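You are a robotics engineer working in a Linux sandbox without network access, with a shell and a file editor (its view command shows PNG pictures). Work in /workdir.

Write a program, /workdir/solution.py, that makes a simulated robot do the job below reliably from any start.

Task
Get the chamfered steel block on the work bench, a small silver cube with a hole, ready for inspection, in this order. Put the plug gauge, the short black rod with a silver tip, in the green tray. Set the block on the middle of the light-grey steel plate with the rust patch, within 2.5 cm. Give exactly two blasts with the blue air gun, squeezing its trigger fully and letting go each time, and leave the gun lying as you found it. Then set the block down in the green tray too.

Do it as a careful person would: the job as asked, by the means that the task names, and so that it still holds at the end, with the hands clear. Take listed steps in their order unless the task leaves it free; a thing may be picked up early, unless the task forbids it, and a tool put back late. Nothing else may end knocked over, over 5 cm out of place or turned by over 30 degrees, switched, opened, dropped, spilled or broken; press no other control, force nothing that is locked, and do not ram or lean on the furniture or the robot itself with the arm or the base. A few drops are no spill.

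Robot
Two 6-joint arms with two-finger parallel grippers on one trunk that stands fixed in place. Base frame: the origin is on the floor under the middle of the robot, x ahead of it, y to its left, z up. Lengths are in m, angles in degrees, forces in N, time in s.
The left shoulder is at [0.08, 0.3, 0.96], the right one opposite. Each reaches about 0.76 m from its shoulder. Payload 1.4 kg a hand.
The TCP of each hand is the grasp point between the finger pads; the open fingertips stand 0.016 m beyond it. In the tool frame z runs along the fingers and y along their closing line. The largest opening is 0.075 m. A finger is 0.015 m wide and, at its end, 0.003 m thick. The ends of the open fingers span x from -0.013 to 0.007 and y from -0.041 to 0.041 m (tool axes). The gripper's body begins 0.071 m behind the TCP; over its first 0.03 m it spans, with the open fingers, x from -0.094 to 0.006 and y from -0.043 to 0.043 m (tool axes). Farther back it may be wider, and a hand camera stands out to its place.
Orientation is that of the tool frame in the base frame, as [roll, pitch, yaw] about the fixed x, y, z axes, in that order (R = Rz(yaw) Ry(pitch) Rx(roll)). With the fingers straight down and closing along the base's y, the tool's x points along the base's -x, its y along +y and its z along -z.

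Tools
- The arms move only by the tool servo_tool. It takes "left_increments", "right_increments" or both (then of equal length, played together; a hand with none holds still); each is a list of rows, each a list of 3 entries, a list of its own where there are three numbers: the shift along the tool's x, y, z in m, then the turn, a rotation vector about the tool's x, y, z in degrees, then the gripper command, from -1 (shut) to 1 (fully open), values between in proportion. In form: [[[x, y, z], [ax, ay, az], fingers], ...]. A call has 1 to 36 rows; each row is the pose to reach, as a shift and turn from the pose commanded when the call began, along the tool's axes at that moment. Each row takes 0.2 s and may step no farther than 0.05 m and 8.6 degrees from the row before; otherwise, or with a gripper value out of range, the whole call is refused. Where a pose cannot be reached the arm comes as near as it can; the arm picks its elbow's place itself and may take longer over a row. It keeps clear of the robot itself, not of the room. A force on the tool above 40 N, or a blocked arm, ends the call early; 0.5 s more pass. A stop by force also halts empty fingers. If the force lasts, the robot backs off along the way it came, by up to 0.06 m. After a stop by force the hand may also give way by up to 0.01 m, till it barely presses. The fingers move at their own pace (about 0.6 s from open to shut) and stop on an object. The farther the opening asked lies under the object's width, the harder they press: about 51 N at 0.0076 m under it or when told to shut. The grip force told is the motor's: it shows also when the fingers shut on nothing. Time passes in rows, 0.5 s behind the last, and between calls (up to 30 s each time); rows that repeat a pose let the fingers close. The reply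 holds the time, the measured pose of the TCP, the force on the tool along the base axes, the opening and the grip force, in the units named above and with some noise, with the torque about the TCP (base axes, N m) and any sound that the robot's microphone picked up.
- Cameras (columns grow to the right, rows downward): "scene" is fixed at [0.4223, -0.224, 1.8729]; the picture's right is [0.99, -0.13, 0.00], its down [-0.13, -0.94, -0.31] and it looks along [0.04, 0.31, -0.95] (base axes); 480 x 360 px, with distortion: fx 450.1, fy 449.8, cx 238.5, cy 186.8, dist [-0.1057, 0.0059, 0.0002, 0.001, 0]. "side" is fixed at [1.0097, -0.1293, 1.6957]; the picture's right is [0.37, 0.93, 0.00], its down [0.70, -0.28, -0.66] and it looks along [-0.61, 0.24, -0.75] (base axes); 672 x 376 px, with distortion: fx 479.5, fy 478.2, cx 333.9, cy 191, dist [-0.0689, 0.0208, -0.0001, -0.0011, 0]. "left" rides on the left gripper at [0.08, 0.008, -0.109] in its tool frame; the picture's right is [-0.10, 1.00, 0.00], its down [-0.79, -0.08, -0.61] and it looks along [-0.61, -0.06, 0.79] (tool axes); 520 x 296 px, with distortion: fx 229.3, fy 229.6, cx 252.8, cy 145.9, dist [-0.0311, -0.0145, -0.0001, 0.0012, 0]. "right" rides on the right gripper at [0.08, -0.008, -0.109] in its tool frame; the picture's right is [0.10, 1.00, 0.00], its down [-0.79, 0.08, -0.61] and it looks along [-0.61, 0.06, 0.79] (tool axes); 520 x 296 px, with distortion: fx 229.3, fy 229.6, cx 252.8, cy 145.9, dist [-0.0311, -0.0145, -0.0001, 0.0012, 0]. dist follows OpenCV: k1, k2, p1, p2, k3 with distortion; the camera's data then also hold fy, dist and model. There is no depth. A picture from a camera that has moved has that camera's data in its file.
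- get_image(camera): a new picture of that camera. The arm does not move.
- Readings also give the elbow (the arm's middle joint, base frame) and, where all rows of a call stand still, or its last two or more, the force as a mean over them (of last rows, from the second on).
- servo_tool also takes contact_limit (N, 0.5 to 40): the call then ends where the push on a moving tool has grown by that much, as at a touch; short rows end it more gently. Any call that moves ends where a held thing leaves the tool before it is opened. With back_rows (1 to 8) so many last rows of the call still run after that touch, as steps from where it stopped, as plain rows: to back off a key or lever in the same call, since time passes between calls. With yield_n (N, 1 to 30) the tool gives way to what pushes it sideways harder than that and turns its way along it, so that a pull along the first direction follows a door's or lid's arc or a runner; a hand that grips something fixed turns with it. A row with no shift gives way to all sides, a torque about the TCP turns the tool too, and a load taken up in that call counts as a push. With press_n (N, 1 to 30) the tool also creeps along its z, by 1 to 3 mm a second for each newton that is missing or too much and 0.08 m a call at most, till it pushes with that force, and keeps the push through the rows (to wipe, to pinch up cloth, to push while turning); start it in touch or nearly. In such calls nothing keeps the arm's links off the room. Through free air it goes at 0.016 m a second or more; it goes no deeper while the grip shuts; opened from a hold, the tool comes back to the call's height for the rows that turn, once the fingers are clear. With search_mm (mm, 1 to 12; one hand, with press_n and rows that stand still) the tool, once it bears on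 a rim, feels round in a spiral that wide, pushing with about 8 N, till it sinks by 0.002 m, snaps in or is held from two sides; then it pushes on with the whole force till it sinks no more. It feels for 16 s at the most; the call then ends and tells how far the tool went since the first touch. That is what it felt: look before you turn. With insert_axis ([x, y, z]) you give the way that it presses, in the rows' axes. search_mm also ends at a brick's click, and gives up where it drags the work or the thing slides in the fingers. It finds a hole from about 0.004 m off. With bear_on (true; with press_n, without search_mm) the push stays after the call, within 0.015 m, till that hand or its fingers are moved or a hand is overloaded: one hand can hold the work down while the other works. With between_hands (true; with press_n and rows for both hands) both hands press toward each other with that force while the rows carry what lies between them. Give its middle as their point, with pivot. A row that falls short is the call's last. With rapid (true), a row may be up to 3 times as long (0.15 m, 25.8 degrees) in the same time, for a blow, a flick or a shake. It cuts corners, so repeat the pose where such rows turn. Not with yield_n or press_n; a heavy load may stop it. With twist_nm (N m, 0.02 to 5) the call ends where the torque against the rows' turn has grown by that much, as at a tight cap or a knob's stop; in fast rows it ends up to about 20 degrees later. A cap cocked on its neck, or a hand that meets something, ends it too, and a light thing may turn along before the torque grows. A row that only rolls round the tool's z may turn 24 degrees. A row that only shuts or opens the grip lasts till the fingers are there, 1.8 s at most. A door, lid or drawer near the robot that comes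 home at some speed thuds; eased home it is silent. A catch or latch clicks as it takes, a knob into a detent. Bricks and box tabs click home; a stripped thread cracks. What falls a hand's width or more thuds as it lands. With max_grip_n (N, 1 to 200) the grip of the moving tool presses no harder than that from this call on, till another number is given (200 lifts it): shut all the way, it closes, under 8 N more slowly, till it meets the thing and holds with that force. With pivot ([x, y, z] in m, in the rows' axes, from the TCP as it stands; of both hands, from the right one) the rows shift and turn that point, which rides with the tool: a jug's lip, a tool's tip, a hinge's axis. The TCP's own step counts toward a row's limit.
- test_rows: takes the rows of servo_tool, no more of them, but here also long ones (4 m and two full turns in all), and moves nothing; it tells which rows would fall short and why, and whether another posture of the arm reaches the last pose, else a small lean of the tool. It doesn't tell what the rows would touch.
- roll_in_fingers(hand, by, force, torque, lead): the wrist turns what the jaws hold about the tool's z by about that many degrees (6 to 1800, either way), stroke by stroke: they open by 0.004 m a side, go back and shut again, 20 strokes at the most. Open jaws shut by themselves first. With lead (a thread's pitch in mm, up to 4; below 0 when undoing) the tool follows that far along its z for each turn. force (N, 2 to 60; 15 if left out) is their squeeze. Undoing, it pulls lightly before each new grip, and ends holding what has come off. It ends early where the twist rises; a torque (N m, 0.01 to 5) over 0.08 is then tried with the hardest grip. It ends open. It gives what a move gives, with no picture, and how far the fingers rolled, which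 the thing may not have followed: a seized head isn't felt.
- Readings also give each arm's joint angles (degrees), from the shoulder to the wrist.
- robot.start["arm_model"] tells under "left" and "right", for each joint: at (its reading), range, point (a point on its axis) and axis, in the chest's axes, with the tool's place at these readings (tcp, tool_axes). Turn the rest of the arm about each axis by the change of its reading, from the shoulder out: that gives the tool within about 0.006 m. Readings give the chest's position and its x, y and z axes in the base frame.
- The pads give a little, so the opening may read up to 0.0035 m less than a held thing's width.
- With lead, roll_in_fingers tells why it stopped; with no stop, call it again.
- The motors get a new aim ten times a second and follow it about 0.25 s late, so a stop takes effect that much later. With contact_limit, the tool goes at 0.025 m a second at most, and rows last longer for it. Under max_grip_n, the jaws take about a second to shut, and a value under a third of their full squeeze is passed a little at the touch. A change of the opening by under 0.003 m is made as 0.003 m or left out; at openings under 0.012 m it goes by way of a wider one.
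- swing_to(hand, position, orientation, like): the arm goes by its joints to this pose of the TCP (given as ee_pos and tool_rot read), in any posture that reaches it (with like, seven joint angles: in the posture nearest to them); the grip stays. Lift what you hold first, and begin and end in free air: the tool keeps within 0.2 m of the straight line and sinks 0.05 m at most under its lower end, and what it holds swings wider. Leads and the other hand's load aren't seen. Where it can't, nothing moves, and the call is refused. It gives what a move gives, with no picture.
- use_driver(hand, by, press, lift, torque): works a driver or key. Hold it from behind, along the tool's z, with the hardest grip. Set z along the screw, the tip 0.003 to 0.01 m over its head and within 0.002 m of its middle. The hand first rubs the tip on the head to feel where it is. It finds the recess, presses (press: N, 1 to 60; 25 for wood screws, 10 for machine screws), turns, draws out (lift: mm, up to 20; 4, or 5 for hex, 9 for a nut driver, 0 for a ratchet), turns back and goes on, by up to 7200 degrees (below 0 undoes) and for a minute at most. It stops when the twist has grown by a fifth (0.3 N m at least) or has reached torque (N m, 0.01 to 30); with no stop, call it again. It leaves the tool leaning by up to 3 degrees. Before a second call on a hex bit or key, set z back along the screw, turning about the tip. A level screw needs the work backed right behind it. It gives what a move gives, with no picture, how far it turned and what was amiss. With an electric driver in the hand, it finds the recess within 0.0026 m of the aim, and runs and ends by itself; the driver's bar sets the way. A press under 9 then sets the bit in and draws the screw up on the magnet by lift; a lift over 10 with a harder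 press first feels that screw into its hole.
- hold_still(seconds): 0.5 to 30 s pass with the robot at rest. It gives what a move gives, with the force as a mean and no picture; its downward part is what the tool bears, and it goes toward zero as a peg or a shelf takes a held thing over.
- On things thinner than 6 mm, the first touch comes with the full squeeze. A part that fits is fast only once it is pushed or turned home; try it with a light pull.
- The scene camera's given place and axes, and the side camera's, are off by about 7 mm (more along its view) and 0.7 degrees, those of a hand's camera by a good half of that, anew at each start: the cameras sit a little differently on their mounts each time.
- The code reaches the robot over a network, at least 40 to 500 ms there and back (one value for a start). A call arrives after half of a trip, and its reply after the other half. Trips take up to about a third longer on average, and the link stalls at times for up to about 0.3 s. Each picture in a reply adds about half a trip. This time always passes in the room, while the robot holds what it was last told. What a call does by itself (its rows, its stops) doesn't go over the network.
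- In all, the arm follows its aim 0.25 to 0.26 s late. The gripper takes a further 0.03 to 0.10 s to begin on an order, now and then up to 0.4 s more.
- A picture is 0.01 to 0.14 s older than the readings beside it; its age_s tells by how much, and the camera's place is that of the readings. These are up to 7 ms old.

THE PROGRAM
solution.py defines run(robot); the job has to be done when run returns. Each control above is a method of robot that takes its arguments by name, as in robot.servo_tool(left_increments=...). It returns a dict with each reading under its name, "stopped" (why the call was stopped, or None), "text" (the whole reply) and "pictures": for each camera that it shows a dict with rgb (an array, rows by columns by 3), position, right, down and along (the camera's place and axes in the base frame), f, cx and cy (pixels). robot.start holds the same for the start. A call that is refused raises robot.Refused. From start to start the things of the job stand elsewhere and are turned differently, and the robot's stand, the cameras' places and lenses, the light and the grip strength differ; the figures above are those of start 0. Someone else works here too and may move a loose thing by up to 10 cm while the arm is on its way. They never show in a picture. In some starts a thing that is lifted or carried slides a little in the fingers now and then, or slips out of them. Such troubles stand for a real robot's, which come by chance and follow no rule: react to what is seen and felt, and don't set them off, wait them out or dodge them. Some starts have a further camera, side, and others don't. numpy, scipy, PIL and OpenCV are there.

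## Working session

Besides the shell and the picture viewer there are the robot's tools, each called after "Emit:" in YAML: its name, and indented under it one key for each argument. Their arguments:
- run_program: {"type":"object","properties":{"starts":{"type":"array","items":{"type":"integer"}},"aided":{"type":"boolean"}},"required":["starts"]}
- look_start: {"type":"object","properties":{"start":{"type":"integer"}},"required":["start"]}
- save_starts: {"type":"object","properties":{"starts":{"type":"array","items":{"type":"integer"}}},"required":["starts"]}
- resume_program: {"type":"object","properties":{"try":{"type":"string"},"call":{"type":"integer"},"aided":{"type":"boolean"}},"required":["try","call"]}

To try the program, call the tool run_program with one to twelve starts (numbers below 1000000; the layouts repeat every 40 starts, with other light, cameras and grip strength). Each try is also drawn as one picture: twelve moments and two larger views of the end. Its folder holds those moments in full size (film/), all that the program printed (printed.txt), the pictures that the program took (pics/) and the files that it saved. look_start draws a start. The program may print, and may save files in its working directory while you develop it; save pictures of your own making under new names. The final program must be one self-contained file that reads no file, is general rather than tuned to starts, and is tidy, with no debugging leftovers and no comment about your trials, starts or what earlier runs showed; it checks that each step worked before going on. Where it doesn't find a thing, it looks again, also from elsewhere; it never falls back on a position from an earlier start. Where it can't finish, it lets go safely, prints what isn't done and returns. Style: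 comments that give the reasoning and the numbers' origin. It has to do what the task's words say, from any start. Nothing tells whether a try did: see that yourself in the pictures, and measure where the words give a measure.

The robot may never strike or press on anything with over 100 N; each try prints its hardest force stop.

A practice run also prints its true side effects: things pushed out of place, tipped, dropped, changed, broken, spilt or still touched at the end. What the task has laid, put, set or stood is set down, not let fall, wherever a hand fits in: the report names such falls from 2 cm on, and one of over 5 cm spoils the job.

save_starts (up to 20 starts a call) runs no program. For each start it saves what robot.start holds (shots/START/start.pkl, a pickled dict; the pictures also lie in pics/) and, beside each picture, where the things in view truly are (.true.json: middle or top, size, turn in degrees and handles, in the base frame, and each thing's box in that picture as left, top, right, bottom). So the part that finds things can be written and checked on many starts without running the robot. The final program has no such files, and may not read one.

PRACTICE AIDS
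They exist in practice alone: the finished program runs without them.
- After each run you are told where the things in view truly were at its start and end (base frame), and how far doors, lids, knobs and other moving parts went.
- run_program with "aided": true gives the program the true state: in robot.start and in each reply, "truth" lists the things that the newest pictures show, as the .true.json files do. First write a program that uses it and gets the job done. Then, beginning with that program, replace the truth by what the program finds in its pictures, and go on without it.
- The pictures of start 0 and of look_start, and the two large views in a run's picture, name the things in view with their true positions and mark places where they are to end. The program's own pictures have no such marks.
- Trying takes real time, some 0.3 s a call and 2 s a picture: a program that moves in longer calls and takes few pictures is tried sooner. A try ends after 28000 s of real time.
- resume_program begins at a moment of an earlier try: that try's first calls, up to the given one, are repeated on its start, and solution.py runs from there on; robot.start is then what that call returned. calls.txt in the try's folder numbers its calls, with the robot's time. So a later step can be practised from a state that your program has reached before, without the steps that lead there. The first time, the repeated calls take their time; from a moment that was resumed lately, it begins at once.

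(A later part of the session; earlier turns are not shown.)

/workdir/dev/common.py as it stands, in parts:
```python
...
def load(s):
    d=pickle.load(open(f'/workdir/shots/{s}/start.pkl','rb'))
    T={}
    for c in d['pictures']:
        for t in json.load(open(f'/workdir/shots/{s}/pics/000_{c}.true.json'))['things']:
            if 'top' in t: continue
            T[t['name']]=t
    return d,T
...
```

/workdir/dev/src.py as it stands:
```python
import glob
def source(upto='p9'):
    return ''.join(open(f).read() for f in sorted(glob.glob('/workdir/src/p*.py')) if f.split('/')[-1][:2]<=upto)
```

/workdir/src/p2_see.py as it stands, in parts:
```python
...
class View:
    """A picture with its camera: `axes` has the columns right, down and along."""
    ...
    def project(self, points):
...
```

```bash
cd /workdir/dev; python3 check.py 055 056; cmp final_v3.py ../solution.py && echo same; cmp ../runs/056_start296/solution.py ../solution.py && echo "same as run"
```

```text
254: 10 mm (scores 0.91 0.83), finger commands 4
259: 13 mm (scores 0.91 0.80), finger commands 4
293: 3 mm (scores 0.90 0.79), finger commands 4
296: 3 mm (scores 0.91 0.84), finger commands 4
301: 6 mm (scores 0.90 0.81), finger commands 4
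306: 5 mm (scores 0.89 0.80), finger commands 4
307: 8 mm (scores 0.89 0.81), finger commands 4
308: 4 mm (scores 0.89 0.81), finger commands 4
310: 3 mm (scores 0.95 0.88), finger commands 4
311: 5 mm (scores 0.85 0.85), finger commands 4
313: 10 mm (scores 0.90 0.80), finger commands 4
315: 2 mm (scores 0.91 0.82), finger commands 4
317: 4 mm (scores 0.93 0.86), finger commands 4
319: 9 mm (scores 0.90 0.77), finger commands 4
same
same as run
```

View /workdir/dev/o.png

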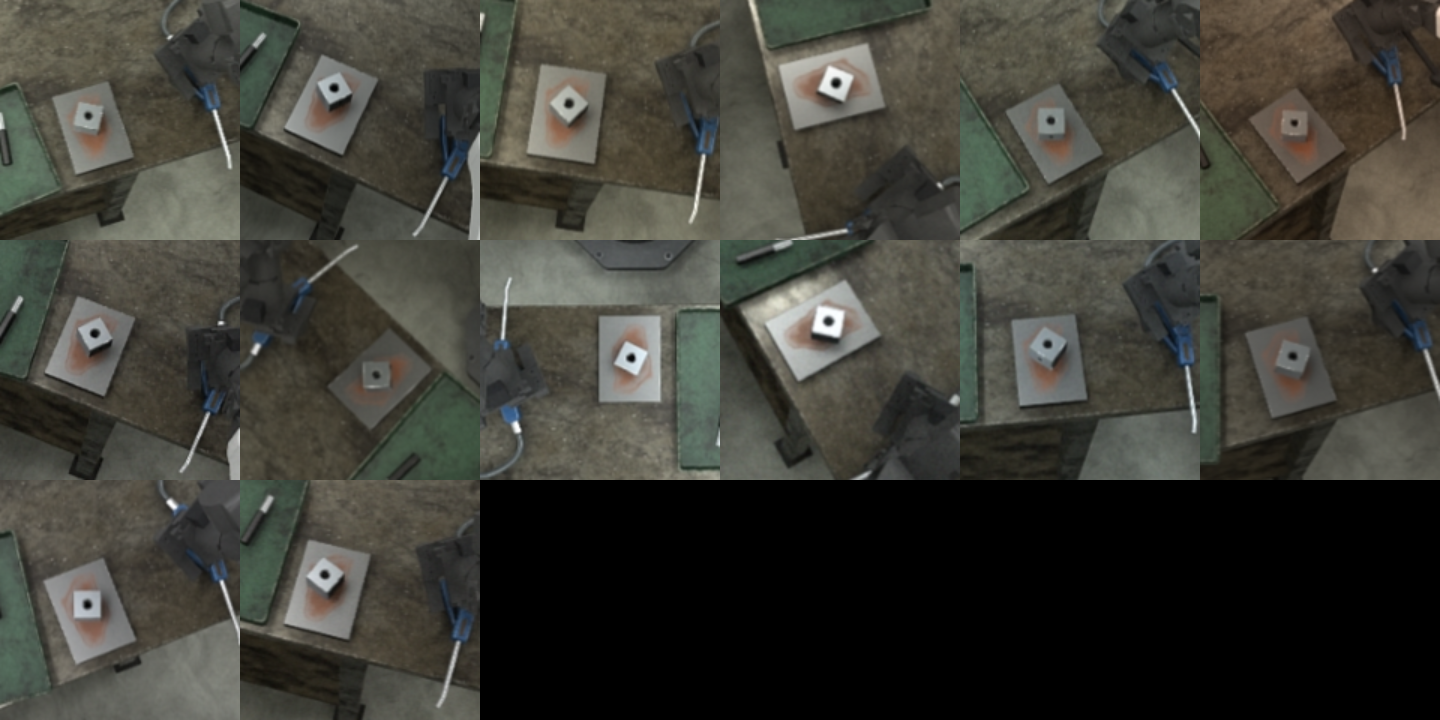

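View /workdir/runs/056_start296/film.png

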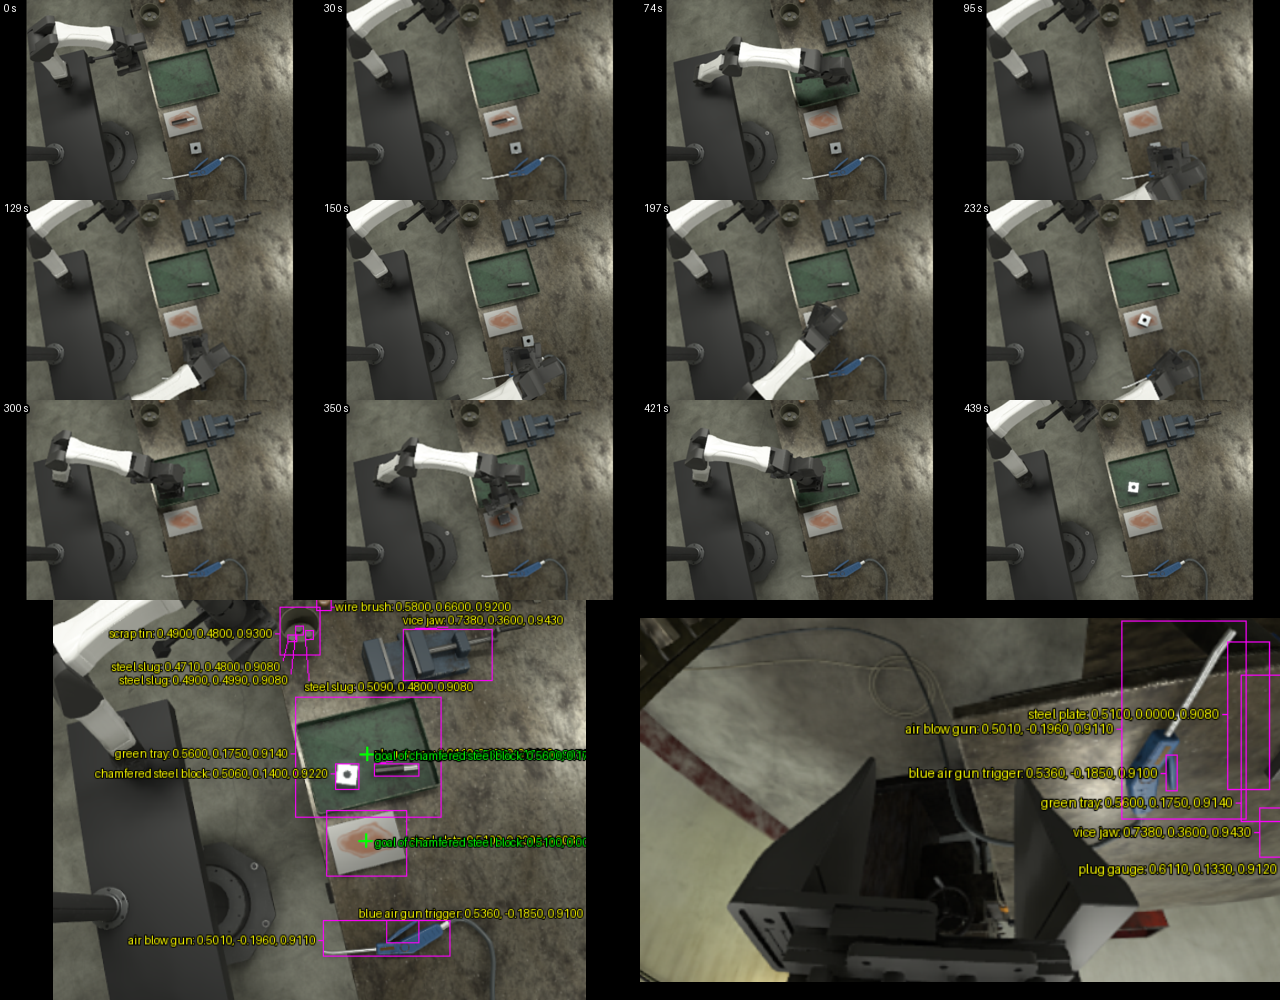

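```bash
cd /workdir/dev; cat > seq.py <<'E'
import sys,glob,json
from src import source
exec(source('p9'))
def pic(f):
    p=json.load(open(f[:-4]+'.json')); p['rgb']=cv2.imread(f)[...,::-1].copy(); return p
C=[]
for f in sorted(glob.glob(f'/workdir/runs/{sys.argv[1]}/pics/*_scene.png'))[1:]:
    v=View(pic(f)); c=cv2.resize(cv2.getRectSubPix(v.rgb,(150,150),tuple(map(float,v.project(np.array([.53,.03,.9]))))),None,fx=2,fy=2,interpolation=cv2.INTER_CUBIC)
    cv2.putText(c,f.split('/')[-1][:3],(2,14),0,.5,(255,255,0)); C.append(c)
C+=[C[0]*0]*(-len(C)%6)
cv2.imwrite('o.png',np.vstack([np.hstack(C[i:i+6]) for i in range(0,len(C),6)])[...,::-1])
E
python3 seq.py 056_start296
```

```text
(no output)
```

View /workdir/dev/o.png

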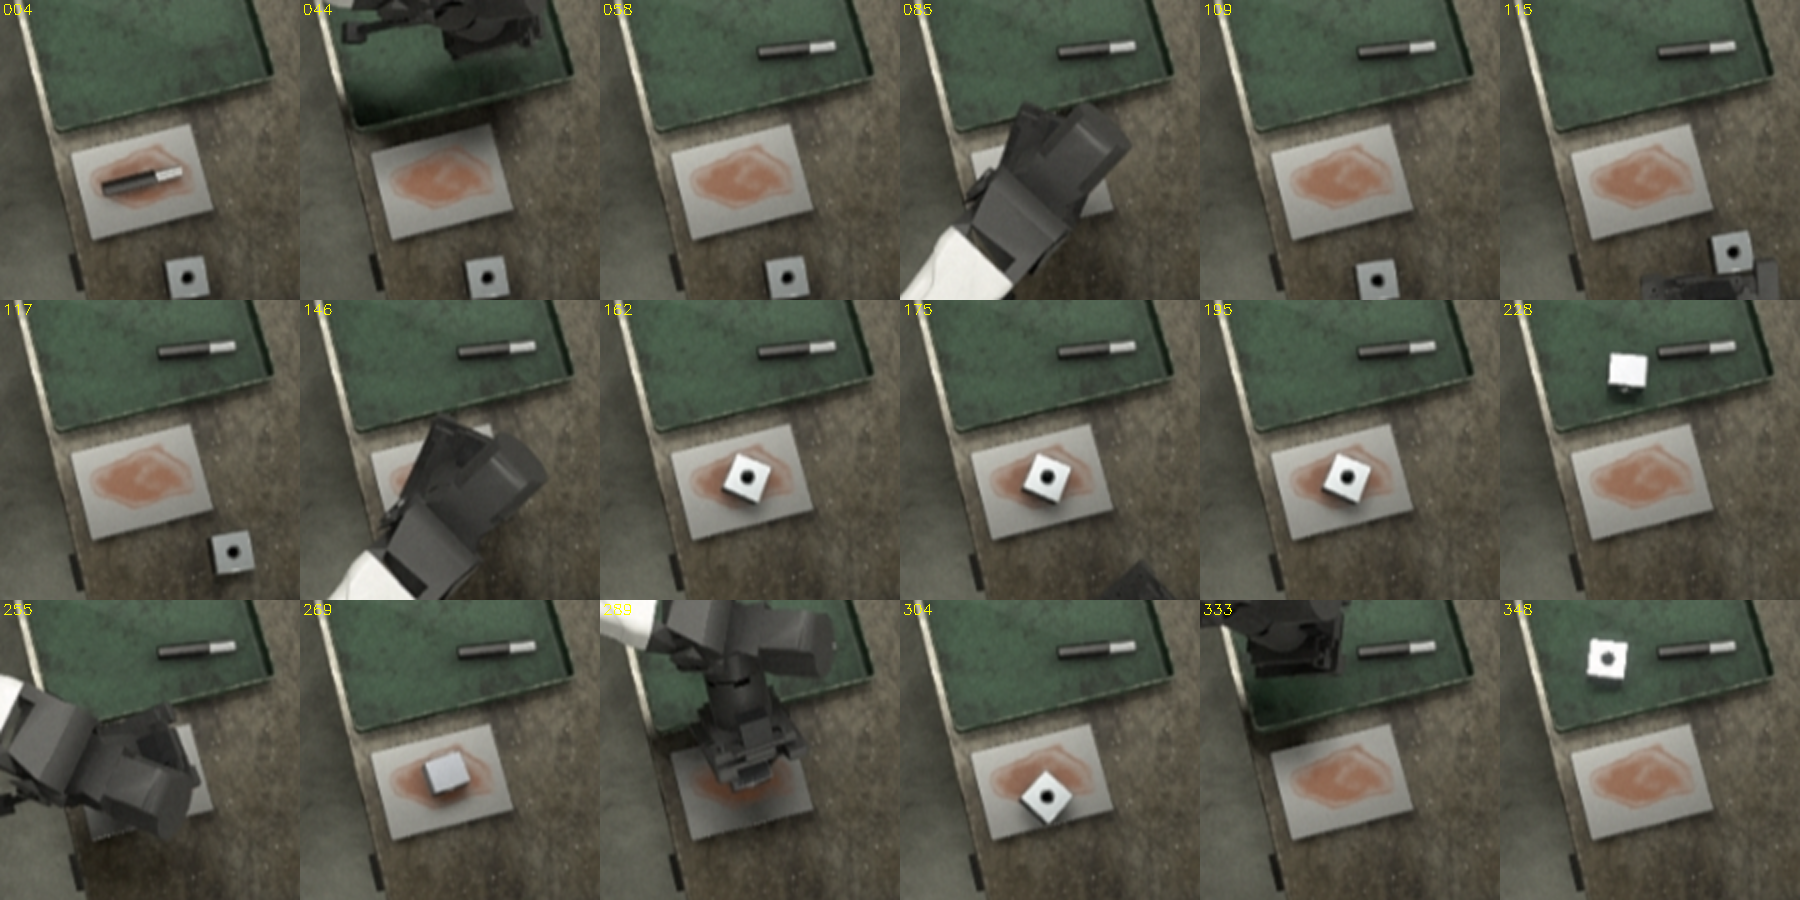

